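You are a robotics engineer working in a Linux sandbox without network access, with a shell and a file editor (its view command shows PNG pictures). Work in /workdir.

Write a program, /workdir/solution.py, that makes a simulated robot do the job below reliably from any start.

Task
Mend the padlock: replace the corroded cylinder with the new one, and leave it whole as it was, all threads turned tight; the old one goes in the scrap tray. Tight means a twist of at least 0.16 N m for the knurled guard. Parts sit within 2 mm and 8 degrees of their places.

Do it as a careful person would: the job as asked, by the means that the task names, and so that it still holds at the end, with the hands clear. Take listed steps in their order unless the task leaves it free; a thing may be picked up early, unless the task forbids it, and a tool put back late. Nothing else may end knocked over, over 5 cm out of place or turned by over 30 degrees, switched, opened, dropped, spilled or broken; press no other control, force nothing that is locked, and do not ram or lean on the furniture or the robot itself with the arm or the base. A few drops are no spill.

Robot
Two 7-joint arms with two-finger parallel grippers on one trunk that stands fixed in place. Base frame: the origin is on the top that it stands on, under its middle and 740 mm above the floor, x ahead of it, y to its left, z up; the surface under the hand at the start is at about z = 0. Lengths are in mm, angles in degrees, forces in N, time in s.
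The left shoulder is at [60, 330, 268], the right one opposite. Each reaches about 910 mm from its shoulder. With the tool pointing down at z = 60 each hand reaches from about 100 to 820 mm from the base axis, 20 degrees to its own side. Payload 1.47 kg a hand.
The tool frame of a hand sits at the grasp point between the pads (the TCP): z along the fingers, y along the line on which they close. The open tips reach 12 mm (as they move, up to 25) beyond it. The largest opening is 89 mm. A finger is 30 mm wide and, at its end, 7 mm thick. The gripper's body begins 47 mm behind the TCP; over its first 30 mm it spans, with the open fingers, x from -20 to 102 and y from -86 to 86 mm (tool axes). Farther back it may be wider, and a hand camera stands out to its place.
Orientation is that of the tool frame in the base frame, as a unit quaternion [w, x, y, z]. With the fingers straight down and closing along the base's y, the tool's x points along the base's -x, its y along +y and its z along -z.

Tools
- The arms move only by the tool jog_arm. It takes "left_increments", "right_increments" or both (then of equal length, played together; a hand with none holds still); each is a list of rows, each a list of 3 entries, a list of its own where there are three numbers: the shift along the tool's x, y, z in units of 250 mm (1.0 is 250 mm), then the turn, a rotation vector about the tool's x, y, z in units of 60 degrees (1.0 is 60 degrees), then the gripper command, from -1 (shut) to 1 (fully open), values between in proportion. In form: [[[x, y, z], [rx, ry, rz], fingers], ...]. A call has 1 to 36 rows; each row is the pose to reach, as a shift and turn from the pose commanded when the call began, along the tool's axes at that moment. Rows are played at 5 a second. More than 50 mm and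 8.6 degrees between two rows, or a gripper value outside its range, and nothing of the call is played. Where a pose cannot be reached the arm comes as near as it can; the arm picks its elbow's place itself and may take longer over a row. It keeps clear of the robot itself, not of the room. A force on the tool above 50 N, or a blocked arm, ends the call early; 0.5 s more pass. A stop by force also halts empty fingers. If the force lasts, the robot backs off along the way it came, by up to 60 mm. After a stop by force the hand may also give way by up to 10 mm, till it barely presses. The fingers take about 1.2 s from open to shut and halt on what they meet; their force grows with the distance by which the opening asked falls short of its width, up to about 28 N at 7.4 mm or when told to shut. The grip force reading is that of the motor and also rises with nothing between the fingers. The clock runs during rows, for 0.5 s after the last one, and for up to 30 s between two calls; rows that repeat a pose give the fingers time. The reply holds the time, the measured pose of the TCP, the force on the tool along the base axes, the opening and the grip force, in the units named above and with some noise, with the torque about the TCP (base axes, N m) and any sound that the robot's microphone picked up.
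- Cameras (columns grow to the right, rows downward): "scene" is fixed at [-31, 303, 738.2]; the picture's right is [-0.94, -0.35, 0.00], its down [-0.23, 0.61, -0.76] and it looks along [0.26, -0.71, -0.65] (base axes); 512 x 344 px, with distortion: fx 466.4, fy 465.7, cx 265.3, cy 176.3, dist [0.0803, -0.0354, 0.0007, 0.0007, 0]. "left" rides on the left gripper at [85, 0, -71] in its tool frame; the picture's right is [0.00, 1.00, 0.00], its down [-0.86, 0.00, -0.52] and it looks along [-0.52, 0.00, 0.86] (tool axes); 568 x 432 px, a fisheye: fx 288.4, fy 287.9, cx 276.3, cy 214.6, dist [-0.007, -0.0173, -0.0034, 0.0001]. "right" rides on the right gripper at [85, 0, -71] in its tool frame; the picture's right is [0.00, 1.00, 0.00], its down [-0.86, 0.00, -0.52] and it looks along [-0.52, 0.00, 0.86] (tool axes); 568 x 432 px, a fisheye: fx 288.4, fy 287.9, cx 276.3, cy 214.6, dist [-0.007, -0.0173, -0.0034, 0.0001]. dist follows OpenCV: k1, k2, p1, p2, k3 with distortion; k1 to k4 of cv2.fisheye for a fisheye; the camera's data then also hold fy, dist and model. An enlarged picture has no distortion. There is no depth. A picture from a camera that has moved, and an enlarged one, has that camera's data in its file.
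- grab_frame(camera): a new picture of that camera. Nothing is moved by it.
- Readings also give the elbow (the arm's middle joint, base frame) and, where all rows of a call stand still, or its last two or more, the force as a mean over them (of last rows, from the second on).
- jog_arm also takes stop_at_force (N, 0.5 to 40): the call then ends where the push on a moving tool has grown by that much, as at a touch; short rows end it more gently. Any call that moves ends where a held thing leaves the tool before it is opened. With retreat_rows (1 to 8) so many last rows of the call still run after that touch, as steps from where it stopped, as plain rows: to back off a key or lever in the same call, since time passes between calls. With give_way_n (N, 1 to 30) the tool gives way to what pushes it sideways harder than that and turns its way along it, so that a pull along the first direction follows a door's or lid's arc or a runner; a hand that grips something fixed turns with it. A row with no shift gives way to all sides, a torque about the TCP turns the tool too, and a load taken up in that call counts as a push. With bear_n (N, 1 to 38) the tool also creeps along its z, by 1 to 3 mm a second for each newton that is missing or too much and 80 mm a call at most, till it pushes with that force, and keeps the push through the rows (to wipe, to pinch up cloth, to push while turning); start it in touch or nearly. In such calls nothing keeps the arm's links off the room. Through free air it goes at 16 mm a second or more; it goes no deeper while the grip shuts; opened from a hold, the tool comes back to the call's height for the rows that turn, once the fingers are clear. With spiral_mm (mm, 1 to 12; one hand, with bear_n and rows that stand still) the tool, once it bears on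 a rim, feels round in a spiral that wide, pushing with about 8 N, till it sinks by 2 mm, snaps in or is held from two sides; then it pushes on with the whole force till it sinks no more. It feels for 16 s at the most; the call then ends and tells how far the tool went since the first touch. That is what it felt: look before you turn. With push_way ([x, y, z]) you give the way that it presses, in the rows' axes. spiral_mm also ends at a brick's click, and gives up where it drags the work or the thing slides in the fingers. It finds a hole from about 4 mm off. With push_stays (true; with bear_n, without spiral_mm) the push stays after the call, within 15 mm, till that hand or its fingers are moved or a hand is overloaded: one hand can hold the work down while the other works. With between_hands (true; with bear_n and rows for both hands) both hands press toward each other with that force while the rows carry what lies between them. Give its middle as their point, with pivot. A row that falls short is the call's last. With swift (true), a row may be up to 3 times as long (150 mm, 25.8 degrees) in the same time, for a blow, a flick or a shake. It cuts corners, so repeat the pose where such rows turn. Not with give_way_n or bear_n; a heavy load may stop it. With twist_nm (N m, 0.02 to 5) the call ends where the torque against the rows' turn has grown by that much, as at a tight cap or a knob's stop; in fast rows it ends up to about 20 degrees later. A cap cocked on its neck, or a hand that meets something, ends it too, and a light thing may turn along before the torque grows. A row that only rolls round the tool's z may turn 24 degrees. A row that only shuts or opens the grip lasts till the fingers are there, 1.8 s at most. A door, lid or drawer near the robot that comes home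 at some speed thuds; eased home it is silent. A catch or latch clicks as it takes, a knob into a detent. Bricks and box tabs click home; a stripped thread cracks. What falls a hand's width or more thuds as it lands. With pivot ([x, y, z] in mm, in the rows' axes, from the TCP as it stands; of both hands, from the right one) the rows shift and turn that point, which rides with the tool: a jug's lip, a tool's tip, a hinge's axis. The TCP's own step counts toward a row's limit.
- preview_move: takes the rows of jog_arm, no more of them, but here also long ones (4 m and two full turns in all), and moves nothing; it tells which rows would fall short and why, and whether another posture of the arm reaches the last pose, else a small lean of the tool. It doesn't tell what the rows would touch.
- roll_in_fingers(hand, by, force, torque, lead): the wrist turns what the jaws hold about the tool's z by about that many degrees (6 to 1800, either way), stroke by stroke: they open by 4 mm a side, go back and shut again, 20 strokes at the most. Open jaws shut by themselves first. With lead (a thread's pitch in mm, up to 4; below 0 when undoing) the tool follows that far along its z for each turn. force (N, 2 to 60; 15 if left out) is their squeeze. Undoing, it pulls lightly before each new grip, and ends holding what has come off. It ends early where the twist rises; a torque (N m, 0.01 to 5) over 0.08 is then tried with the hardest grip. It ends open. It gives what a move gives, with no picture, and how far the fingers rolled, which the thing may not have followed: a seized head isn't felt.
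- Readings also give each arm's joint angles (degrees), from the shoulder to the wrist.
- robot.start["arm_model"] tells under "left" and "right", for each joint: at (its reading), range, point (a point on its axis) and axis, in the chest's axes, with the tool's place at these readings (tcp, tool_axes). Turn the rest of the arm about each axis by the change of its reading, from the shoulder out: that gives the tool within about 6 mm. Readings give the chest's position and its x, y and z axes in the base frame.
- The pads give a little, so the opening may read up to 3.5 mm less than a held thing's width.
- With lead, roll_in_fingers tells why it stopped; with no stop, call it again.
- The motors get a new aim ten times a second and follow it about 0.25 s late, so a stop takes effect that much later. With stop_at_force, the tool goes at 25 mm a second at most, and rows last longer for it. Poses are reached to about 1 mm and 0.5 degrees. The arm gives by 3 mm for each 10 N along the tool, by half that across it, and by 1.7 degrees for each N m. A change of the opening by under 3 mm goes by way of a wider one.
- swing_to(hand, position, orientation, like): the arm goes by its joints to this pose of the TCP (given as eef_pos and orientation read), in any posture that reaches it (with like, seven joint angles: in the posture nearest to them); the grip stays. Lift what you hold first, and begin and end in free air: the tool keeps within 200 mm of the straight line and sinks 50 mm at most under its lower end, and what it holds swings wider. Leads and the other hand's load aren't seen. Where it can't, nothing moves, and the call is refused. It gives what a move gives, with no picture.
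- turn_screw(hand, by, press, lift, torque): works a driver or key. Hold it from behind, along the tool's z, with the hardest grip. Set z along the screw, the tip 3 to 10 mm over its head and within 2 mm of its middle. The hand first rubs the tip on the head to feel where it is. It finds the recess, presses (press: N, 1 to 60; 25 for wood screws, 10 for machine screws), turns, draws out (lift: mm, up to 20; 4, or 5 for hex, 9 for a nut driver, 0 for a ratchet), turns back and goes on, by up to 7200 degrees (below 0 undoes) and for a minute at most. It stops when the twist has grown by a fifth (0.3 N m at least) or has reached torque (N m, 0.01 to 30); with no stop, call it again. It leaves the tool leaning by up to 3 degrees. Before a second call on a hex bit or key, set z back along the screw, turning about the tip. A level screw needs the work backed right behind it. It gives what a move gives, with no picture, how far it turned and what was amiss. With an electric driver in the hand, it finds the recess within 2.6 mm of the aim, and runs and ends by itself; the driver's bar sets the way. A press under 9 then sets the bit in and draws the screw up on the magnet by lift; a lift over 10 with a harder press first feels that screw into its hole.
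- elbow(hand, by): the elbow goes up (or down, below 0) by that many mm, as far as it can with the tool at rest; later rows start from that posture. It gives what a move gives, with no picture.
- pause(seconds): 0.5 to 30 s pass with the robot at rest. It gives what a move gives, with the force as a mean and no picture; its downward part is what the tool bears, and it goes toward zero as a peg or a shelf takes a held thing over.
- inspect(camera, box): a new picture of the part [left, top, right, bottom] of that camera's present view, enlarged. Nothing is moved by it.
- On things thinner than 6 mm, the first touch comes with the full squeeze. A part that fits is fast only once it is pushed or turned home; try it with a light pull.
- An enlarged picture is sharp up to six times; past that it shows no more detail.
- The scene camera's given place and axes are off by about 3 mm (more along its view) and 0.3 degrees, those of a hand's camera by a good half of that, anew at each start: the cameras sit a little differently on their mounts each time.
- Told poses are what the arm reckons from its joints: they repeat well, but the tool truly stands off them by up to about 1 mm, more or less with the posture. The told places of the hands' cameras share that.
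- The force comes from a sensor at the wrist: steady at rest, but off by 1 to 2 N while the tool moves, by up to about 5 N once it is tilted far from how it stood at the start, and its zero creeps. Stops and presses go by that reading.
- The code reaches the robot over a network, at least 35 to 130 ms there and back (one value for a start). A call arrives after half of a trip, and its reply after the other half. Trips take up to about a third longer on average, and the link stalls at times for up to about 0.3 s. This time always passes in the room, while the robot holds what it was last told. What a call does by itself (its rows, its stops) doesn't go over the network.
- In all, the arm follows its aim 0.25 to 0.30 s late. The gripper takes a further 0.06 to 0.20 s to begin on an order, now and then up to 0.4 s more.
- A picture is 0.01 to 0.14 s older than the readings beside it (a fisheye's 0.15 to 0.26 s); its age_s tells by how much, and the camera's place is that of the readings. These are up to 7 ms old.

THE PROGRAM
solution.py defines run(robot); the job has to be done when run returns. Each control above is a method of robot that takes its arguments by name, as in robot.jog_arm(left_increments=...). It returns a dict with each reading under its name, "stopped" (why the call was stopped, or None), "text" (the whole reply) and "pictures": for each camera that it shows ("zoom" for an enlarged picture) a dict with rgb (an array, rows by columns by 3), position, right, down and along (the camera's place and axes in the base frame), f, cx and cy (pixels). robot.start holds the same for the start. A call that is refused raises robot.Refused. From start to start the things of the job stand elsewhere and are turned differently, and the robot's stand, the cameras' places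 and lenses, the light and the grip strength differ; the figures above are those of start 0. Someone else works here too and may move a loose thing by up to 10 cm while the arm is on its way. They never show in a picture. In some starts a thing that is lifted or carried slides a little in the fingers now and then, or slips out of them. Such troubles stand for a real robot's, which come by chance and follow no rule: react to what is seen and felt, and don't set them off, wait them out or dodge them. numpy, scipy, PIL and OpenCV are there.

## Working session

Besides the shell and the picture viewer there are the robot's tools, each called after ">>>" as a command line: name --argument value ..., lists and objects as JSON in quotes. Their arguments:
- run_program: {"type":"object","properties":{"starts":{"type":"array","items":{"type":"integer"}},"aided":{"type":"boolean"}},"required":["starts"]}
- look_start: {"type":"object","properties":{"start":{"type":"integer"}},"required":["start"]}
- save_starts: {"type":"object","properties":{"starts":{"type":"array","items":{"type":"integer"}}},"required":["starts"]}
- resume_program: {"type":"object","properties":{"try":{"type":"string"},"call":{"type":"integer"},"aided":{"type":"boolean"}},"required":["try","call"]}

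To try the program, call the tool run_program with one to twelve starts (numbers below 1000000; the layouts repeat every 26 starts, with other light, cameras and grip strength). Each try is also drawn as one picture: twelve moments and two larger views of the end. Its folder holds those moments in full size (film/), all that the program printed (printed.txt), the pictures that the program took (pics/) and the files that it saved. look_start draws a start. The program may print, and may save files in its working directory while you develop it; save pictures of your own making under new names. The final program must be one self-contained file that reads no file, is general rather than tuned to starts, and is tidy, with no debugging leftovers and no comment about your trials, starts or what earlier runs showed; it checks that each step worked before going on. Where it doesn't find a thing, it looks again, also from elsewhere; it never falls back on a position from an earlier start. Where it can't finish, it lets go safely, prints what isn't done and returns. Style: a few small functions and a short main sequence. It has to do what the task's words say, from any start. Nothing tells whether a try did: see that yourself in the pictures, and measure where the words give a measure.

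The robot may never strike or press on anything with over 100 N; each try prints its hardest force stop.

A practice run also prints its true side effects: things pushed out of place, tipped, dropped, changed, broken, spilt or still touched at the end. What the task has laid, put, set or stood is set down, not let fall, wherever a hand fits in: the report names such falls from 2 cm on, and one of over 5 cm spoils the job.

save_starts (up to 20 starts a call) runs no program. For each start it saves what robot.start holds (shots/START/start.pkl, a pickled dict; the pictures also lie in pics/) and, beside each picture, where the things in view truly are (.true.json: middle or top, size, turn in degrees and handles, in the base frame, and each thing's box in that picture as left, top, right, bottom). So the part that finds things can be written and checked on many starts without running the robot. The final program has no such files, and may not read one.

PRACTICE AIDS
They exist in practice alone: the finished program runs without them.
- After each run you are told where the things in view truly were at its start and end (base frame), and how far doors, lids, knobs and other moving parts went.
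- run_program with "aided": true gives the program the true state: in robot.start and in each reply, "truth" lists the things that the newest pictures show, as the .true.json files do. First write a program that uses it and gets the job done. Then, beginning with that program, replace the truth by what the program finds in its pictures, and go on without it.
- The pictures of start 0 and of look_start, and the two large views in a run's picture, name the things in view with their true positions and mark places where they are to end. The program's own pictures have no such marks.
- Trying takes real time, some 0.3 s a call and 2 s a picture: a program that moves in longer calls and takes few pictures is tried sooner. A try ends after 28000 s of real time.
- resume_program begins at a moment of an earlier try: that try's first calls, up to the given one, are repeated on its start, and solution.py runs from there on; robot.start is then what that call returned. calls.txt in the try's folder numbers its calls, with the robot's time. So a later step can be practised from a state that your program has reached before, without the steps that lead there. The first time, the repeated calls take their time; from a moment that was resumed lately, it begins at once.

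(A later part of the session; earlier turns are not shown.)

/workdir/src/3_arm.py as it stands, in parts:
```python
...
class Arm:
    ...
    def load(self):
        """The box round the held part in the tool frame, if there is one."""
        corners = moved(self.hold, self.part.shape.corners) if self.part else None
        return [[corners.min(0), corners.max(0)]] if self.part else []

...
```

```bash
cd /workdir && cat src/3_arm.py src/4_bench.py
```

```text
# ---------------------------------------------------------------- the arm

def line(a, b, step=30.0):
    """Poses on the straight way from a to b, short enough to be rows."""
    distance, angle = apart(a, b)
    count = int(max(distance / step, angle / 7.5)) + 1
    turn = turn_of(b @ inv(a))
    return [pose(a[:3, 3] + (b - a)[:3, 3] * s, turn * s) @ pose(-a[:3, 3]) @ a
            for s in np.arange(1, count + 1) / count]


def polar(tool):
    """A tool pose as radius and bearing from the shoulder, height, wrist roll and lean."""
    out = tool[:3, 3] - SHOULDER
    roll = wrapped(heading(tool[:3, 1]) + 90 - heading(out))
    return np.array([norm(out[:2]), heading(out), tool[2, 3], roll,
                     -np.degrees(np.arcsin(tool[2, 0]))])


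def from_polar(radius, bearing, height, roll=0.0, lean=0.0):
    at = moved(about("z", bearing), [radius, 0, height]) + [*SHOULDER[:2], 0]
    return downward(at, bearing + roll, lean)


def arc(a, b):
    """Poses on the way from a to b that leads round the arm's own column."""
    start, end = polar(a), polar(b)
    radial, bearing, rise, roll, lean = end - start
    length = norm([radial, np.radians(bearing) * max(start[0], end[0]), rise])
    count = int(max(length / 30, norm([bearing + roll, lean]) / 7)) + 1
    return [from_polar(*start + (end - start) * k / count) for k in range(1, count)] + [b]


def wrist_room(tool):
    """How far the wrist stays from the shoulder; the elbow cannot fold much under 125 mm."""
    out = moved(tool, [0, 0, -247]) - SHOULDER
    along = out @ tool[:3, 2]
    return np.hypot(along, norm(out - along * tool[:3, 2]) - 76)


def swing(robot, hand, tool, **options):
    x, y, z, w = Rotation.from_matrix(tool[:3, :3]).as_quat().tolist()
    return robot.swing_to(hand=hand, position=tool[:3, 3].tolist(), orientation=[w, x, y, z],
                          **options)


class Arm:
    """The right arm: its readings, its moves, its camera and the part that it holds."""

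    def __init__(self, robot):
        self.robot = robot
        self.opening, self.camera_offset = OPEN, np.zeros(3)
        self.part = self.hold = self.lens = None
        self.note(robot.start)

    def note(self, reply):
        w, x, y, z = reply["right_orientation"]
        self.at = pose(reply["right_eef_pos"], Rotation.from_quat([x, y, z, w]).as_rotvec(True))
        self.force = np.array(reply.get("right_mean force", reply["right_ft_force"]))
        self.twist = reply["right_ft_torque"][2]
        self.width, self.stopped = reply["right_grip_width"], reply["stopped"]
        self.time, self.reply = reply["time_s"], reply  # DEV

    def rows(self, poses):
        fingers = float(np.clip(2 * self.opening / OPEN - 1, -1, 1))
        steps = [inv(self.at) @ tool for tool in poses]
        return [[(step[:3, 3] / 250).tolist(), (turn_of(step) / 60).tolist(), fingers]
                for step in steps]

    def jog(self, poses, **options):
        """Pass through the poses; tells whether the end was reached without a stop."""
        while poses:
            poses = line(self.at, poses[0], 40) + poses[1:]
            self.note(self.robot.jog_arm(right_increments=self.rows(poses[:20]), **options))
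            if self.stopped and "as much as was asked" not in self.stopped:  # DEV
                log(self, "stop:", self.stopped[:150])  # DEV
            if self.part and (self.width < 12 or "left the tool" in (self.stopped or "")):
                part, self.part = self.part, None
                raise Again(f"the {part.name} slipped out of the fingers")
            if self.stopped:
                return False
            poses = poses[20:]
        return True

    def go(self, tool, step=30.0, **options):
        return self.jog(line(self.at, tool, step), **options)

    def touch(self, depth, force=3):
        """Go down gently by this much at most; tells whether something was met."""
        return not self.go(up(-depth) @ self.at, 2, stop_at_force=force)

    def settle(self, tool):
        """Take up what the joints lag behind their aim."""
        for _ in range(4):
            distance, angle = apart(self.at, tool)
            if distance < 0.35 and angle < 0.35:
                break
            self.go(pose(0.4 * (self.at - tool)[:3, 3]) @ tool)

    def fingers(self, opening):
        self.opening = min(opening, OPEN)
        self.jog([self.at])

    def release(self, gap=14):
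        self.part = None
        self.fingers(self.width + gap)

    def load(self):
        """The box round the held part in the tool frame, if there is one."""
        corners = moved(self.hold, self.part.shape.corners) if self.part else None
        return [[corners.min(0), corners.max(0)]] if self.part else []

    def reaches(self, poses):
        rows = self.rows(poses[::-1][::len(poses) // 30 + 1][::-1])
        try:
            return "fall short" not in self.robot.preview_move(right_increments=rows)["text"]
        except self.robot.Refused:
            return False

    def view(self, picture):
        offset = self.at[:3, :3] @ self.camera_offset
        return View(picture, offset, [(self.at, hand_boxes(self.width)[5:])])

    def look(self):
        self.lens = self.robot.grab_frame(camera="right")["pictures"]["right"]
        return self.view(self.lens)

    def zoom(self, point, radius):
        """An enlarged picture of a ball round the point."""
        mount = self.at @ pose((85, 0, -71), (0, -31.2, 0))
        lens = dict(self.lens, position=mount[:3, 3], right=mount[:3, 1], down=-mount[:3, 0],
                    along=mount[:3, 2])
        half = max(40, lens["f"] * radius / norm(point - mount[:3, 3]))
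        size = np.array(lens["rgb"].shape[1::-1])
        middle = np.clip(View(lens, 0).pixels(point), 0, size)
        box = np.r_[np.maximum(middle - half, 0), np.minimum(middle + half, size)].astype(int)
        return self.view(self.robot.inspect(camera="right", box=box.tolist())["pictures"]["zoom"])

    def calibrate(self):
        """Find how the camera sits on its mount, from where it sees the open fingers."""
        view = self.zoom(self.at[:3, 3], 57)
        view.screens = []
        guesses = [pose(depth * view.axes[2]) @ self.at for depth in (-4, 0, 4)]
        found = measure(view, Fingers, guesses, grid(5, 0.5, view.axes[:2]), [3, 3, 3, 0, 0, 0],
                        self.at)
        if found.share > 0.8:
            self.camera_offset -= (inv(self.at) @ found.at)[:3, 3]
        log(self, "camera", self.camera_offset, found.share)  # DEV
        return found.share > 0.8


def log(arm, *words):  # DEV
    np.set_printoptions(suppress=True, precision=1, linewidth=200)  # DEV
    words = [f"{w[:3, 3]}{(turn_of(w) if w[2, 2] > -0.7 else turn_of(w @ about('x', 180))).round(1)}{'v' * bool(w[2, 2] <= -0.7)}" if getattr(w, "shape", 0) == (4, 4) else round(w, 2) if isinstance(w, float) else w for w in words]  # DEV
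    print(f"{arm.time:.0f}", *words)  # DEV
# DEV
# DEV
# ---------------------------------------------------------------- the bench

CELL = 3.0
CELLS = np.dstack(np.meshgrid(np.arange(-60, 520, CELL), np.arange(-780, 30, CELL), [0],
                              indexing="ij"))
NEAR = norm(CELLS[..., :2] - [200, -330], axis=2) < 220


def colours(view, height):
    """Masks over the cells, seen at this height: bare table, yellow and red."""
    points = CELLS + [0, 0, height]
    rgb = np.log(sample(view.image, view.pixels(points)) ** 2 / 256 + 6)
    tint = rgb[..., [0, 2]] - rgb[..., 1:2]
    shown = view.shows(points.reshape(-1, 3)).reshape(NEAR.shape)
    counts, *bins = np.histogram2d(*tint[NEAR & shown].T, bins=100, range=[[-1, 1]] * 2)
    peak = np.unravel_index(ndimage.gaussian_filter(counts, 1.5).argmax(), counts.shape)
    red, blue = np.moveaxis(tint - [bins[0][peak[0]] + 0.01, bins[1][peak[1]] + 0.01], 2, 0)
    tinted = shown & (abs(red + blue) < 0.17) & (abs(red - blue) < 0.22)
    usual = ndimage.gaussian_filter(rgb[..., 1] * tinted, 7) / (
        ndimage.gaussian_filter(1.0 * tinted, 7) + 1e-9)
    return {"table": tinted & (abs(rgb[..., 1] - usual) < 0.27),
            "yellow": shown & (red - blue > 0.6) & (blue < -0.2) & (red < 0.85),
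            "red": shown & (red > 0.7) & (blue > -0.15)}


def block(frame, length, width, height):
    """Points that fill a block standing on the table under frame."""
    sides = [np.linspace(-size / 2, size / 2, int(size / 8) + 2) for size in (length, width)]
    points = list(product(*sides, np.linspace(0, height, int(height / 10) + 2)))
    return moved(up(-frame[2, 3]) @ frame, points)


def within(frame, length, width):
    """The cells under a rectangle."""
    local = abs(moved(inv(frame), CELLS))
    return (local[..., 0] < length / 2) & (local[..., 1] < width / 2)


def patches(mask):
    """The connected pieces of a mask, largest first."""
    labels, _ = ndimage.label(mask)
    sizes = np.bincount(labels[mask])
    return [labels == k for k in np.argsort(-sizes)[:60] if sizes[k]]


def opened(mask, cells):
    return ndimage.binary_opening(mask, np.ones((cells, cells)))


class Bench:
    """A map of the table from several views: what is free, and how high the rest may stand."""

    def __init__(self, views, body):
        self.views = views
        self.fixed = norm(CELLS[..., :2] - SHOULDER[:2], axis=2) < 68
        if body is not None:
            self.fixed |= within(body, 124, 74)
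        bare = np.any([colours(view, 0)["table"] for view in views], axis=0)
        self.free = patches(opened(~opened(~bare, 2), 3) | self.fixed)[0] & ~self.fixed
        self.room = ndimage.distance_transform_edt(self.free) * CELL
        raised = [colours(view, 17) for view in views]
        self.votes = {name: sum(masks[name].astype(int) for masks in raised)
                      for name in ("yellow", "red")}
        self.leaflet = self.find_leaflet()
        self.loose = ~self.free & ~self.fixed & (self.leaflet == 0)
        self.obstacles = np.zeros((0, 3))

    def find_leaflet(self):
        """How far each cell lies behind the foot of the leaning leaflets."""
        x = CELLS[..., 0]
        behind = np.cumsum(self.free[::-1], axis=0)[::-1] == 0
        board = behind & (x > 250) & (self.votes["yellow"] + self.votes["red"] == 0)
        foot = np.where(board & self.free.any(0), x, x.max()).min(0)
        return np.maximum(x - ndimage.median_filter(foot, 9) + CELL, 0)

    def blobs(self, part):
        """Middles of the patches that could be this part."""
        if part.colour == "dull":
            coloured = self.votes["yellow"] + self.votes["red"] > 1
            mask = opened(self.loose & ~coloured, 3 if part is GUARD else 2)
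        else:
            mask = self.loose & (self.votes[part.colour] > 0)
        area = np.prod((part.shape.high - part.shape.low)[:2]) / CELL ** 2
        return [CELLS[patch].mean(0) for patch in patches(mask)
                if area / 6 < patch.sum() < area * 5]

    def set_obstacles(self, solids, spared=False):
        """Points on all that the hand must not meet: the solids, and the cells not spared."""
        heights = np.where(spared, 0, 1.4 * self.leaflet + 36.0 * self.loose)
        tops = np.dstack([CELLS[..., :2], np.minimum(heights, 270)])[::2, ::2]
        tops = tops[tops[..., 2] > 0]
        self.obstacles = np.vstack([tops, tops[tops[:, 2] == 36] - [0, 0, 18], *solids])

    def clearance(self, tool, opening, load=()):
        """The least distance from the hand, and the boxes of its load, to an obstacle."""
        points = self.obstacles[self.obstacles[:, 2] > tool[2, 3] - 100]
        points = moved(inv(tool), points[norm(points[:, :2] - tool[:2, 3], axis=1) < 300])
        boxes = np.array([*hand_boxes(opening), *load])[:, :, None]
        gaps = np.maximum(np.maximum(boxes[:, 0] - points, points - boxes[:, 1]), 0)
        return np.sqrt((gaps ** 2).sum(2).min(initial=1600.0))


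def over_table(tool, opening):
    """The height of the hand's lowest corner."""
    corners = [corner for box in hand_boxes(opening) for corner in product(*box.T)]
    return moved(tool, corners)[:, 2].min()
```

```bash
cd /workdir && cat src/5_moves.py src/6_steps.py
```

```text
# ---------------------------------------------------------------- getting about and finding

RESTING = [3, 3, 0.7, 0.15, 0.15, 8]
HELD = [2, 0.3, 2, 0.5, 4, 3]


class Job:
    """What is known so far: the table's map, the padlock, what is on it and where the rest is."""

    def __init__(self, robot):
        self.arm = Arm(robot)
        self.bench = self.body = self.stroke_ends = None
        self.places, self.mounted = {}, [OLD, GUARD, COVER]

    def seat(self, part):
        return self.body @ up(part.seat)

    def map_obstacles(self, spared=False):
        solids = [block(pose(SHOULDER), 70, 70, 330), block(pose(SHOULDER), 100, 100, 20)]
        if self.body is not None:
            solids += [block(self.body, *size) for size in BODY_BLOCKS]
            solids += [moved(self.seat(part), part.shape.corners) for part in self.mounted]
        self.bench.set_obstacles(solids, spared)


def route(job, goal, beyond=()):
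    """The lowest clear way to the goal, if the arm can go it and on to the poses beyond."""
    arm = job.arm
    low = min(arm.at[2, 3], goal[2, 3])
    for height in [low] + [z for z in (115, 150, 185, 230, 280, 330) if z > low + 10]:
        start, end = (up(max(0, height - tool[2, 3])) @ tool for tool in (arm.at, goal))
        across = arc(start, end)
        if job.bench and any(job.bench.clearance(tool, arm.width, arm.load()) < 18
                             for tool in across):
            continue
        way = line(arm.at, start) + [start] + across + [end] + line(end, goal)
        if arm.reaches(way + list(beyond)):
            return way
    return None


def travel(job, goal, way=None):
    arm, way = job.arm, way or route(job, goal)
    if not way:
        raise Again("there is no clear way for the arm")
    if arm.jog(way) and apart(arm.at, goal)[0] > 3:
        arm.go(goal)
    if apart(arm.at, goal)[0] > 3:
        log(arm, "short", arm.at, goal, arm.stopped)  # DEV
        raise Again("the arm did not get to its goal")


def strain(job, tool, opening):
    """How awkward a pose is for the hand and the arm; infinite where it will not do."""
    room, roll = wrist_room(tool), abs(polar(tool)[3])
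    if room < 85 or roll > 165 or over_table(tool, opening) < 1.5:
        return np.inf
    clearance = min(job.bench.clearance(up(z) @ tool, opening) for z in (0, 25))
    if clearance < 4:
        return np.inf
    return max(0, 16 - clearance) * 1.5 + max(0, 140 - room) / 5 + max(0, roll - 45) / 20


def approach(job, options, rise):
    """Go to hover over the cheapest of the (cost, tool pose) options that the arm can reach."""
    options = sorted((option for option in options if option[0] < np.inf), key=lambda o: o[0])
    for cost, tool in options[:40]:
        way = route(job, up(rise) @ tool, [up(rise / 2) @ tool, tool])
        log(job.arm, "option", cost, tool, polar(tool), wrist_room(tool), bool(way))  # DEV
        if way:
            travel(job, up(rise) @ tool, way)
            return tool
    raise Again("there is no pose that the arm can reach")


def survey(job, bearings=(-50, 0, 50)):
    """Map the table from above, from several sides."""
    arm, views = job.arm, []
    for bearing in sorted(bearings, reverse=bool(polar(arm.at)[1] > 0)):
        travel(job, from_polar(200, bearing, 330))
        views.append(arm.look())
    job.bench = Bench(views, job.body)
    job.map_obstacles()


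def resting(part, at):
    """The pose, raised or lowered till the part just touches the table."""
    return up(-moved(at, part.shape.corners)[:, 2].min()) @ at


def stances(part, spot):
    """The ways in which the part can stand or lie at a spot, but for turning it end for end."""
    step, place = 12 if part.shape is CYLINDER else 6, pose((*spot[:2], 0))
    lying = [resting(part, about("x", 90) @ about("z", turn)) for turn in part.turns
             if turn < part.period]
    return ([place @ about("z", yaw) @ up(part.shape.high[2])
             for yaw in range(0, part.period, step)]
            + [place @ about("z", yaw) @ at for at in lying for yaw in range(0, 180, step)])


def twins(part, at):
    """The poses that look the same as this one."""
    return [at @ about("z", yaw) for yaw in range(0, 360, part.period)]


def see(job, part, guesses, reach, play=RESTING):
    """Measure a resting part from where the hand is; None if it is not there."""
    view = job.arm.zoom(guesses[0][:3, 3], norm(part.shape.high) + reach)
    if job.body is not None:
        view.screens.append((job.body, [[[-29, -17, -90], [29, 17, -1]],
                                        [[-11, -11, -1], [11, 11, 7]]]))
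    found = measure(view, part.shape, guesses, grid(reach, 1.0), play)
    other = fit(view, part.shape, found.at @ about("x", 180), play)
    log(job.arm, "see", part.name, found.at, found.share, found.dots, "flipped", other.share, other.dots)  # DEV
    if other.dots * (other.share - 0.35) > found.dots * (found.share - 0.35) + 3:
        found = other
    return found.at if found.share > 0.55 else None


def see_end(job, part, at):
    """Look at a lying part along its axis, to tell its top from its bottom."""
    views = [downward(at[:3, 3] + side * 60 * at[:3, 2] + [0, 0, z], heading(side * at[:3, 2]))
             for side in (-1, 1) for z in (130, 190, 270)]
    approach(job, [(strain(job, tool, OPEN) + tool[2, 3] / 20, tool) for tool in views], 0)
    return see(job, part, [at] + stances(part, at[:3, 3]), 5)


def find(job, part):
    """Look for a part on the table, nearest to its last place first."""
    for bearings in ((-50, 0, 50), (-85, -25, 25, 80)):
        survey(job, bearings)
        last = job.places.get(part, job.body)[:3, 3]
        for spot in sorted(job.bench.blobs(part), key=lambda spot: norm(spot - last))[:6]:
            radius, bearing = polar(pose(spot))[:2]
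            travel(job, from_polar(np.clip(radius, 200, 260), np.clip(bearing, -95, 95), 280))
            at = see(job, part, stances(part, spot), 12)
            if at is not None and abs(at[2, 2]) < 0.5 and part is not OLD:
                at = see_end(job, part, at)
            if at is not None:
                job.places[part] = at
                return at
    raise Again(f"the {part.name} was not found")


# ---------------------------------------------------------------- taking and setting down

def plain_grip(part):
    """The tool's pose in the part's frame for fitting it: upright, closing along its x."""
    return downward((0, 0, part.shape.high[2] - part.bite + tip_reach(part.width)), 90)


def span(part, hold):
    """The held part's least and greatest y in the tool frame."""
    across = moved(hold, part.shape.corners)[:, 1]
    return across.min(), across.max()


def put_downs(part, hold):
    """Tool poses that rest the held part on the table, each with the quarter turns that the part
    then still lacks to stand upright."""
    upright = np.degrees(np.arctan2(-hold[0, 2], -hold[2, 2]))
    for quarters in (0, 1, -1, 2):
        lean = wrapped(upright + 90 * quarters)
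        if -66 < lean < 38:
            at = downward((0, 0, 0), 0, lean) @ hold
            yield abs(quarters), resting(part, pose(-at[:3, 3]) @ at) @ inv(hold)


def grips(part, at):
    """Tool poses to take a resting part by, each with a cost: least for the plain grip, then for
    those that let the part be stood upright."""
    if at[2, 2] > 0.5:
        yield from ((0, twin @ plain_grip(part)) for twin in twins(part, at))
    if abs(at[2, 2]) > 0.5:
        yaws = heading(at[:3, 0]) + 90 + np.array(part.turns)
    else:
        yaws = heading(at[:3, 2]) + np.array([0, 180])
    for yaw, lean in product(yaws, (0, 15, -15, 22, 30, -30, -60)):
        tool = downward(at[:3, 3], yaw, lean)
        low, high = span(part, inv(tool) @ at)
        tool = tool @ pose((0, (low + high) / 2, 5 - tip_reach(high - low)))
        tool = up(max(0, 3 - over_table(tool, 20))) @ tool
        quarters, put = next(put_downs(part, inv(tool) @ at))
        tool = tool @ inv(put) @ up(max(0, 3 - over_table(put, 20))) @ put
        yield 10 + abs(lean) / 6 + 30 * quarters * (part is not OLD), tool


def grasp(arm, part, at, tool):
    """Go down over the part with the fingers already open, and shut them on it."""
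    low, high = span(part, inv(tool) @ at)
    if not arm.go(tool, 5, stop_at_force=5):
        raise Again(f"the fingers met something on the way to the {part.name}")
    arm.settle(tool)
    arm.fingers(0)
    log(arm, "grasp", part.name, arm.at, arm.width, high - low, arm.force)  # DEV
    if abs(arm.width - (high - low)) > 6:
        raise Again(f"the fingers missed the {part.name}")
    arm.part, arm.hold = part, inv(arm.at) @ at
    arm.hold[1, 3] -= sum(span(part, arm.hold)) / 2


def check_hold(arm):
    """Measure how the part now sits in the fingers; tells whether it was seen there."""
    part, at = arm.part, arm.at @ arm.hold
    view = arm.zoom(at[:3, 3], norm(part.shape.high) + 10)
    guesses = [pose(at[:3, 3], tip * arm.at[:3, 1]) @ pose(-at[:3, 3]) @ at
               for tip in range(-24, 25, 4)]
    found = max(fit(view, part.shape, at, HELD, arm.at),
                measure(view, part.shape, guesses, grid(14, 0.8, arm.at[:3, [0, 2]].T), HELD, arm.at),
                key=lambda found: found.share)
    log(arm, "hold", part.name, inv(arm.at) @ found.at, "change", inv(at) @ found.at, found.share, arm.width)  # DEV
    if found.share > 0.5:
        arm.hold = inv(arm.at) @ found.at
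    return found.share > 0.5


def holds_plainly(arm):
    """Whether the part sits in the fingers so that it can be fitted."""
    for twin in twins(arm.part, arm.hold):
        error = twin @ plain_grip(arm.part)
        if norm(error[:2, 3]) < 5 and norm(turn_of(error)) < 9:
            arm.hold = twin
            return True
    return False


def pick_up(job, part):
    """Find the part on the table and lift it."""
    arm, at = job.arm, find(job, part)
    arm.fingers(part.width + 20)
    for _ in range(4):
        size = np.ptp(moved(inv(at) @ at, part.shape.corners), axis=0)
        job.map_obstacles(norm(CELLS[..., :2] - at[:2, 3], axis=2) < norm(size) / 2 + 8)
        tool = approach(job, [(cost + strain(job, tool, arm.opening), tool)
                              for cost, tool in grips(part, at)], 50)
        seen = see(job, part, [at] + stances(part, at[:3, 3]), 6)
        if seen is None:
            raise Again(f"the {part.name} is no longer where it was")
        at, planned = min(twins(part, seen), key=lambda twin: apart(twin, at)[1]), at
        if apart(at, planned)[1] < 12:
            break
    tool = min((grip for _, grip in grips(part, at)), key=lambda grip: sum(apart(grip, tool)))
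    arm.go(up(45) @ tool)
    grasp(arm, part, at, tool)
    arm.go(up(40) @ arm.at)
    check_hold(arm)


def set_down(arm, tool):
    """From above this tool pose, lower the held part till it is borne, and let go."""
    part, at = arm.part, tool @ arm.hold
    check_hold(arm)
    bottom = moved(at, part.shape.corners)[:, 2].min()
    arm.go(up(14) @ tool, 5, stop_at_force=4)
    touched = arm.touch(24)
    check_hold(arm)
    gap = moved(arm.at @ arm.hold, part.shape.corners)[:, 2].min() - bottom
    log(arm, "set down", part.name, arm.at @ arm.hold, touched, gap)  # DEV
    if not touched or abs(gap) > 3:
        raise Again(f"the place for the {part.name} is not as it was seen")
    arm.release()
    arm.go(up(50) @ arm.at)


def free_spots(job, part):
    """Spots on the table with room for the part and the hand, best first, each with its cost."""
    costs = norm(CELLS - job.body[:3, 3], axis=2) / 36 - np.minimum(job.bench.room, 80) / 3
    radius = norm(CELLS[..., :2] - SHOULDER[:2], axis=2)
    costs[(job.bench.room < part.width / 2 + 18) | (radius < 205)] = np.inf
    spots = zip(costs[::8, ::8].flat, CELLS[::8, ::8].reshape(-1, 3))
    return sorted(spots, key=lambda spot: spot[0])[:60]


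def stand_aside(job):
    """Set the held part on free table, as upright as can be and ready for the next grip."""
    arm, part = job.arm, job.arm.part
    opening, options = min(part.width + 20, OPEN), []
    for quarters, put in put_downs(part, arm.hold):
        nexts = sorted(grips(part, put @ arm.hold), key=lambda grip: grip[0])[:3]
        for (cost, spot), roll in product(free_spots(job, part), range(-135, 136, 45)):
            place = pose(spot, (0, 0, heading(spot - SHOULDER) + roll))
            cost += 60 * quarters + abs(roll) / 45 + strain(job, place @ put, opening)
            if cost < np.inf:
                cost += min(price + strain(job, place @ grip, opening) for price, grip in nexts)
            options.append((cost, place @ put))
    tool = approach(job, options, 45)
    job.places[part] = tool @ arm.hold
    set_down(arm, tool)


def fetch(job, part):
    """Take the part from the table by the plain grip, standing it elsewhere first if need be."""
    for _ in range(6):
        if job.arm.part:
            stand_aside(job)
        pick_up(job, part)
        if holds_plainly(job.arm):
            return
    raise Again(f"there is no good grip on the {part.name}")


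# ---------------------------------------------------------------- work on the padlock

STROKE = 40.0
LEAD = PITCH * 2 * STROKE / 360


def get_ready(job):
    """Put the left hand out of the way, and measure the right hand's camera."""
    arm, robot = job.arm, job.arm.robot
    swing(robot, "left", downward((330, 150, 420), 180))
    arm.note(swing(robot, "right", from_polar(200, 0, 330), like=[0, -56, 0, 142, 0, 90, 0]))
    arm.fingers(OPEN)
    arm.look()
    for bearing in (0, -30, 30):
        travel(job, from_polar(200, bearing, 330))
        if arm.calibrate():
            return


def find_padlock(job):
    """The padlock is where the views agree on yellow at the cover's height."""
    height = BODY_TOP + COVER.seat
    for bearings in ((-50, 0, 50), (-75, -25, 25, 75)):
        survey(job, bearings)
        mask = np.all([colours(view, height + 17)["yellow"] for view in job.bench.views], axis=0)
        for patch in patches(mask & (job.bench.leaflet == 0))[:3]:
            spot = CELLS[patch].mean(0) + [0, 0, height]
            travel(job, downward(spot + [0, 0, 90], 0))
            at = see(job, COVER, [pose(spot, (0, 0, yaw)) for yaw in range(-180, 0, 5)], 8)
            if at is not None:
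                job.body = pose((*at[:2, 3], BODY_TOP), (0, 0, heading(at[:3, 0])))
                job.bench = Bench(job.bench.views, job.body)
                job.map_obstacles()
                return
    raise Again("the padlock was not found")


def see_seated(job, part, roll=0.0):
    """Hover over the padlock and measure the part on it; None if it is not there."""
    job.arm.fingers(part.width + 20)
    travel(job, job.seat(part) @ up(45) @ about("z", roll) @ plain_grip(part))
    guesses = [up(rise) @ job.seat(part) for rise in ((0, 3, 6) if part is GUARD else (0,))]
    at = see(job, part, guesses, 2, [2, 2, 1.5, 0.3, 0.3, 2])
    return at if at is None else pose(at[:3, 3], (0, 0, heading(job.body[:3, 0])))


def draw_off(job):
    """Lift the held part straight off the padlock."""
    arm, part = job.arm, job.arm.part
    clear = up(34) @ arm.at
    if not any(arm.go(clear, 3, stop_at_force=8) for _ in range(4)):
        arm.release()
        raise Again(f"the {part.name} does not come off")
    arm.go(up(20) @ arm.at)
    check_hold(arm)


def comes_free(arm, unloaded):
    """Whether what the fingers hold follows a light pull."""
    before = arm.at
    for _ in range(8):
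        arm.jog([up(0.8) @ arm.at] * 3)
        log(arm, "pull", arm.at[2, 3] - before[2, 3], arm.force[2] - unloaded)  # DEV
        if unloaded - arm.force[2] > 2:
            break
        if (arm.at - before)[2, 3] > 2.2:
            return True
    arm.go(before)
    return False


def unscrew(job):
    """Undo the guard stroke by stroke, and end holding it."""
    arm = job.arm
    seen = [see_seated(job, GUARD, roll) for roll in (STROKE, -STROKE)]
    if any(at is None for at in seen):
        raise Again("the knurled guard is not seen on the padlock")
    job.stroke_ends = [pose((*at[:2, 3], BODY_TOP + GUARD.seat)) @ pose(-at[:3, 3]) @ at
                       @ about("z", roll) @ plain_grip(GUARD)
                       for at, roll in zip(seen, (STROKE, -STROKE))]
    end, start = job.stroke_ends
    rise = max(0, seen[1][2, 3] - job.seat(GUARD)[2, 3] - 1)
    if not arm.go(up(rise) @ start, 5, stop_at_force=8):
        raise Again("the fingers met something on the way to the knurled guard")
    for _ in range(30):
        arm.go(up(rise) @ start)
        unloaded = arm.force[2]
        arm.fingers(0)
        rise = min(rise + LEAD, 7)
        arm.go(up(rise) @ end)
        log(arm, "undo", rise, arm.at, arm.force, arm.twist, arm.width)  # DEV
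        if rise > 4 and comes_free(arm, unloaded):
            arm.part, arm.hold = GUARD, inv(plain_grip(GUARD))
            return
        arm.fingers(GUARD.width + 8)
    raise Again("the knurled guard does not come off its thread")


def take_off(job, part):
    """Take the part off the padlock; tells whether it was there."""
    at = see_seated(job, part)
    if at is not None:
        if part is GUARD:
            unscrew(job)
        else:
            grasp(job.arm, part, at, pose((0, 0, (job.seat(part) - at)[2, 3])) @ at @ plain_grip(part))
        draw_off(job)
    job.mounted = [other for other in job.mounted if other is not part]
    job.map_obstacles()
    return at is not None


def lay_aside(job, part):
    """Take the cover or the guard off and stand it on the table."""
    if job.arm.part:
        survey(job)
    elif not take_off(job, part):
        find(job, part)
        return
    stand_aside(job)
    survey(job)


def in_tray(tray, at):
    return (abs(moved(inv(tray), at[:3, 3])) < [52, 40, 15]).all()


def lay_in_tray(job):
    """Set the held cylinder on the floor of the tray, and see that it is in."""
    arm, tray = job.arm, job.places[TRAY]
    job.map_obstacles(within(tray, 136, 111))
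    job.bench.obstacles = np.vstack([job.bench.obstacles, moved(tray, TRAY.shape.top[0][::3])])
    _, put = min(put_downs(OLD, arm.hold), key=lambda option: abs(polar(option[1])[4]))
    options = []
    for x, y, roll, lean in product((0, -22, 22), (0, -12, 12), (0, -45, 45), (0, 15, 30)):
        spot = moved(tray, (x, y, -11))
        at = pose(spot, (0, 0, heading(spot - SHOULDER) + roll)) @ about("y", lean) @ put @ arm.hold
        tool = up(4) @ resting(OLD, at) @ inv(arm.hold)
        options.append((strain(job, tool, OLD.width + 14) + lean / 2 + norm([x, y]) / 10, tool))
    tool = approach(job, options, 50)
    seen = see(job, TRAY, [tray], 5)
    if seen is None:
        raise Again("the scrap tray is no longer where it was")
    job.places[OLD] = tool @ arm.hold
    set_down(arm, tool)
    at, tray = see(job, OLD, [job.places[OLD]], 5), see(job, TRAY, [tray], 5)
    if at is None or tray is None or not in_tray(tray, at):
        raise Again("the corroded cylinder is not seen in the tray")


def scrap(job, part):
    """Bring the corroded cylinder from wherever it is into the scrap tray."""
    tray = find(job, TRAY)
    if not job.arm.part and not (part in job.mounted and take_off(job, part)):
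        if in_tray(tray, find(job, part)):
            return
        pick_up(job, part)
    lay_in_tray(job)


def see_body(job):
    """Measure the padlock's top past the held part."""
    arm = job.arm
    view = arm.zoom(job.body[:3, 3], 42)
    view.screens.append((arm.at, arm.load()))
    found = measure(view, BODY, [job.body], grid(2, 0.5), [1, 1, 0.5, 0.15, 0.15, 1.5])
    log(arm, "body", found.at, found.share)  # DEV
    if found.share > 0.5:
        job.body = pose((*found.at[:2, 3], BODY_TOP), (0, 0, heading(found.at[:3, 0])))


def mount(job, entry, entered):
    """Lower the held part onto the padlock; it first meets it at entry mm over its seat, and
    is on once it is under entered."""
    arm, part = job.arm, job.arm.part
    for _ in range(3):
        travel(job, up(entry + 45) @ job.seat(part) @ inv(arm.hold))
        see_body(job)
        for gap in (18, 3):
            if not (check_hold(arm) and holds_plainly(arm)):
                raise Again(f"the {part.name} has shifted in the fingers")
            goal = job.seat(part) @ inv(arm.hold)
            arm.go(up(entry + gap) @ goal, 5, stop_at_force=4)
        arm.settle(up(entry + 3) @ goal)
        for _ in range(3):
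            arm.touch((arm.at - goal)[2, 3] + 3)
            log(arm, "mount", part.name, (arm.at - goal)[:3, 3], arm.force)  # DEV
            if (arm.at - goal)[2, 3] > entered:
                arm.jog([arm.at] * 3, bear_n=5, spiral_mm=3)
                log(arm, "spiral", part.name, (arm.at - goal)[:3, 3], arm.force)  # DEV
            if (arm.at - goal)[2, 3] < entered:
                job.mounted.append(part)
                return
        arm.go(up(entry + 45) @ goal)
    raise Again(f"the {part.name} does not go on")


def screw_on(job):
    """Run the guard down its thread with a light grip, stroke by stroke, till it resists."""
    arm, (start, end) = job.arm, job.stroke_ends
    rise = 6.0
    for _ in range(30):
        arm.fingers(GUARD.width + 8)
        arm.go(up(rise) @ start)
        unloaded = arm.twist
        arm.fingers(GUARD.width - 4)
        rise = max(rise - LEAD, 0)
        arm.go(up(rise) @ end, twist_nm=0.08)
        log(arm, "do", rise, arm.at, arm.force, arm.twist - unloaded, arm.width)  # DEV
        if arm.stopped or arm.twist - unloaded > 0.08:
            break
    arm.fingers(GUARD.width + 8)


def tighten(job):
    """Turn the guard with the hardest grip, a degree at a time; gives the twist it took."""
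    arm, most = job.arm, 0.0
    arm.go(job.stroke_ends[0] @ about("z", 20))
    unloaded = arm.twist
    arm.fingers(0)
    for _ in range(40):
        arm.jog([arm.at @ about("z", 1.0)] * 3)
        log(arm, "tighten", arm.at, arm.force, arm.twist - unloaded)  # DEV
        most = max(most, arm.twist - unloaded)
        if most > TIGHT + 0.1:
            break
    arm.fingers(GUARD.width + 8)
    return most


def press_home(job, part):
    """Press on the mounted part with the shut fingertips; gives how high it then stands."""
    arm = job.arm
    top = job.seat(part) @ downward((0, 0, part.shape.high[2] + tip_reach(0)), 90)
    arm.go(up(45) @ arm.at)
    arm.fingers(0)
    arm.go(up(14) @ top)
    arm.touch(18, 6)
    height = (arm.at - top)[2, 3]
    log(arm, "pressed", part.name, height, arm.force)  # DEV
    arm.go(up(20) @ top)
    return height


def put_on(job, part, entry, entered):
    """Fetch the part and fit it to the padlock, unless it is already there; then check it."""
    if part not in job.mounted:
        fetch(job, part)
        mount(job, entry, entered)
        job.arm.release(10)
    elif part is GUARD:
        job.arm.fingers(GUARD.width + 12)
        travel(job, up(45) @ job.stroke_ends[0])
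    if part is GUARD:
        screw_on(job)
        if tighten(job) < TIGHT + 0.04:
            raise Again("the knurled guard is not tight")
    height = press_home(job, part)
    if see_seated(job, part) is None and height < 2:
        job.mounted.remove(part)
        raise Again(f"the {part.name} is not on the padlock")
    if abs(height) > 2:
        raise Again(f"the {part.name} does not sit in its place")


def insist(job, step, *arguments):
    """Do a step; where it does not work out, get clear and go at it again."""
    arm = job.arm
    for _ in range(8):
        try:
            return step(job, *arguments)
        except Again as trouble:
            print(f"Once more: {trouble}.")
            if arguments and "slipped" in str(trouble):
                job.places[arguments[0]] = arm.at
            if not arm.part:
                arm.fingers(max(arm.opening, arm.width + 14))
            arm.go(up(max(0, min(40, 300 - arm.at[2, 3]))) @ arm.at)
    raise Stuck(f"{step.__name__} kept failing")


def run(robot):
    job = Job(robot)
    try:
        insist(job, get_ready)
        insist(job, find_padlock)
        insist(job, lay_aside, COVER)
        insist(job, lay_aside, GUARD)
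        insist(job, scrap, OLD)
        insist(job, put_on, NEW, 22, 10)
        insist(job, put_on, GUARD, 8, 7.2)
        insist(job, put_on, COVER, 31, 3)
        travel(job, from_polar(200, 0, 330))
        print("done")
    except Stuck as why:
        log(job.arm, "Not done:", why)
        job.arm.look()
        robot.grab_frame(camera="scene")
```

```bash
cd /workdir && ls dev runs && cat dev/ov.py dev/t4.py dev/tab.py && python3 - <<'E'
import json,glob,numpy as np
for s in range(26):
    d={}
    for f in glob.glob(f'shots/{s}/pics/*.true.json')+glob.glob(f'shots/{s}/*.true.json'):
        j=json.load(open(f))
        j=j if isinstance(j,list) else j.get('things',j)
        for t in j: d[t['name']]=t
    if s==0: print(list(d), d[list(d)[0]])
    def g(k):
        for n,t in d.items():
            if k in n: return t
    out=[]
    for k in ('weather','new cyl','scrap','leaf'):
        t=g(k)
        if t:
            p=t.get('middle',t.get('top')); out.append(f"{k[:4]} ({p[0]:.0f},{p[1]:.0f}) {t.get('turn',0):.0f}")
        else: out.append(k+' -')
    print(s,' | '.join(out))
E
```

```text
dev:
a.png
build.sh
cal.pkl
cal.py
fing.py
fing2.py
lib.py
m_left0.png
m_left1.png
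m_left2.png
m_right0.png
m_right1.png
m_right2.png
m_scene0.png
m_scene1.png
m_scene2.png
mont.py
ortho.py
ov.py
s1.py
scratch.sh
t1.py
t2.py
t3.py
t4.py
t5.py
tab.py

runs:
002_start1
004_start0
005_start6
006_start6
007_start6
008_start6
009_start6
010_start11
010_start19
010_start7
010_start8
011_start6
012_start6
012_start8
013_start6
014_start11
014_start3
014_start6
014_start8
015_start3
016_start11
016_start3
016_start6
016_start8
import sys, json, numpy as np, cv2
sys.path.insert(0,'/workdir')
from PIL import Image
import solution as S
def pic(path):
    d=json.load(open(path.replace('.png','.json')))
    d={k:(np.array(v) if isinstance(v,list) else v) for k,v in d.items()}
    d['rgb']=np.array(Image.open(path).convert('RGB'))
    return d
def draw(view,items,out=None,k=2,gain=1.0):
    im=cv2.resize(np.clip(view.picture['rgb']*gain,0,255).astype('u1'),None,fx=k,fy=k,interpolation=cv2.INTER_CUBIC)
    cols=[(0,255,255),(255,0,255),(0,255,0),(255,255,0)]
    for i,(shape,at) in enumerate(items):
        _,px,_=view.outline(shape,at)
        for p in px: cv2.circle(im,tuple(np.round((p+.5)*k-.5).astype(int).tolist()),1,cols[i%4],-1)
    if out: Image.fromarray(im).save(out)
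    return im
def tool_of(p):
    m=np.eye(4); m[:3,0]=-p['down']; m[:3,1]=p['right']; m[:3,2]=p['along']; m[:3,3]=p['position']
    u,_,vt=np.linalg.svd(m[:3,:3]); m[:3,:3]=u@vt
    return m@np.linalg.inv(S.pose((85,0,-71),(0,-31.2,0)))
def fview(path,off=(0,0,0),w=89):
    p=pic(path); t=tool_of(p)
    return S.View(p,t[:3,:3]@np.array(off,float),[(t,S.hand_boxes(w)[4:])])
def benchmap(b,out,k=4):
    im=np.zeros(b.free.shape+(3,),'u1'); im[b.free]=(60,140,80)
    im[b.leaflet>0]=(200,200,200)
    im[(b.votes['yellow']>0)&~b.free]=(230,200,0); im[(b.votes['red']>0)&~b.free]=(220,0,0)
    im=cv2.resize(im[::-1,::-1],None,fx=k,fy=k,interpolation=cv2.INTER_NEAREST)
    if out: Image.fromarray(im).save(out)
    return im
from ov import *
import glob
np.set_printoptions(suppress=True,precision=1)
class R: start={'right_orientation':[0,1,0,0],'right_eef_pos':[0,0,0],'right_ft_force':[0,0,0],'right_ft_torque':[0,0,0],'right_grip_width':89,'stopped':None,'time_s':0}
fs=sorted(glob.glob('/workdir/runs/016_start8/pics/*right.png'))[-4:-1]
j=S.Job(R); j.body=S.pose((197.5,-310.4,100),(0,0,-90)); j.mounted=[]
j.bench=b=S.Bench([fview(f,(.67,1.91,-2.96)) for f in fs],j.body)
at=S.pose((249,-301.5,17),(0,0,-63.4))
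j.map_obstacles(S.norm(S.CELLS[...,:2]-at[:2,3],axis=2)<29)
rows=[]
for c,t in S.grips(S.NEW,at):
    pts=S.moved(np.linalg.inv(t),b.obstacles); bx=S.hand_boxes(40)[:,:,None]
    g=np.sqrt((np.maximum(np.maximum(bx[:,0]-pts,pts-bx[:,1]),0)**2).sum(2)); k=np.unravel_index(g.argmin(),g.shape)
    rows.append((round(min(b.clearance(S.up(z)@t,40) for z in (0,25)),1),round(c,1),S.polar(t),round(S.wrist_room(t)),int(k[0]),b.obstacles[k[1]]))
for r in sorted(rows,key=lambda r:-r[0]+abs(r[2][3])/1000)[:12]: print(*r)
import json,pickle,glob,numpy as np
from PIL import Image
for s in range(26):
    th={}
    for c in ('scene','left','right'):
        for t in json.load(open(f'shots/{s}/pics/000_{c}.true.json'))['things']:
            th[t['name']]=t
    d=pickle.load(open(f'shots/{s}/start.pkl','rb'))
    print(s,'L',d['left_eef_pos'],'R',d['right_eef_pos'],'cam',d['pictures']['scene']['position'],d['chest position'], d['left_orientation'],d['right_orientation'])
    for n,t in sorted(th.items()):
        print('    ',n,t.get('centre',t.get('top')),t['size'],t['yaw'],t.get('tilt'))
for c in ('scene','left','right'):
  for k in range(3):
    ims=[Image.open(f'shots/{s}/pics/000_{c}.png') for s in range(9*k,min(26,9*k+9))]
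    w,h=ims[0].size
    M=Image.new('RGB',(3*w,3*h))
    for i,im in enumerate(ims): M.paste(im,((i%3)*w,(i//3)*h))
    M.save(f'dev/m_{c}{k}.png')
['new cylinder', 'knurled guard', 'weather cover', 'corroded cylinder', 'scrap', 'scrap tray', 'leaflet', 'padlock body', 'knurled nut', 'number dial'] {'name': 'new cylinder', 'centre': [110.0, -165.0, 17.0], 'size': [20.0, 15.0, 34.0], 'yaw': -114.0, 'tilt': 0, 'foot_top_z': [0.0, 34.0], 'box': [189, -19, 213, -1]}Traceback (most recent call last):
  File "<stdin>", line 16, in <module>
TypeError: 'NoneType' object is not subscriptable
```

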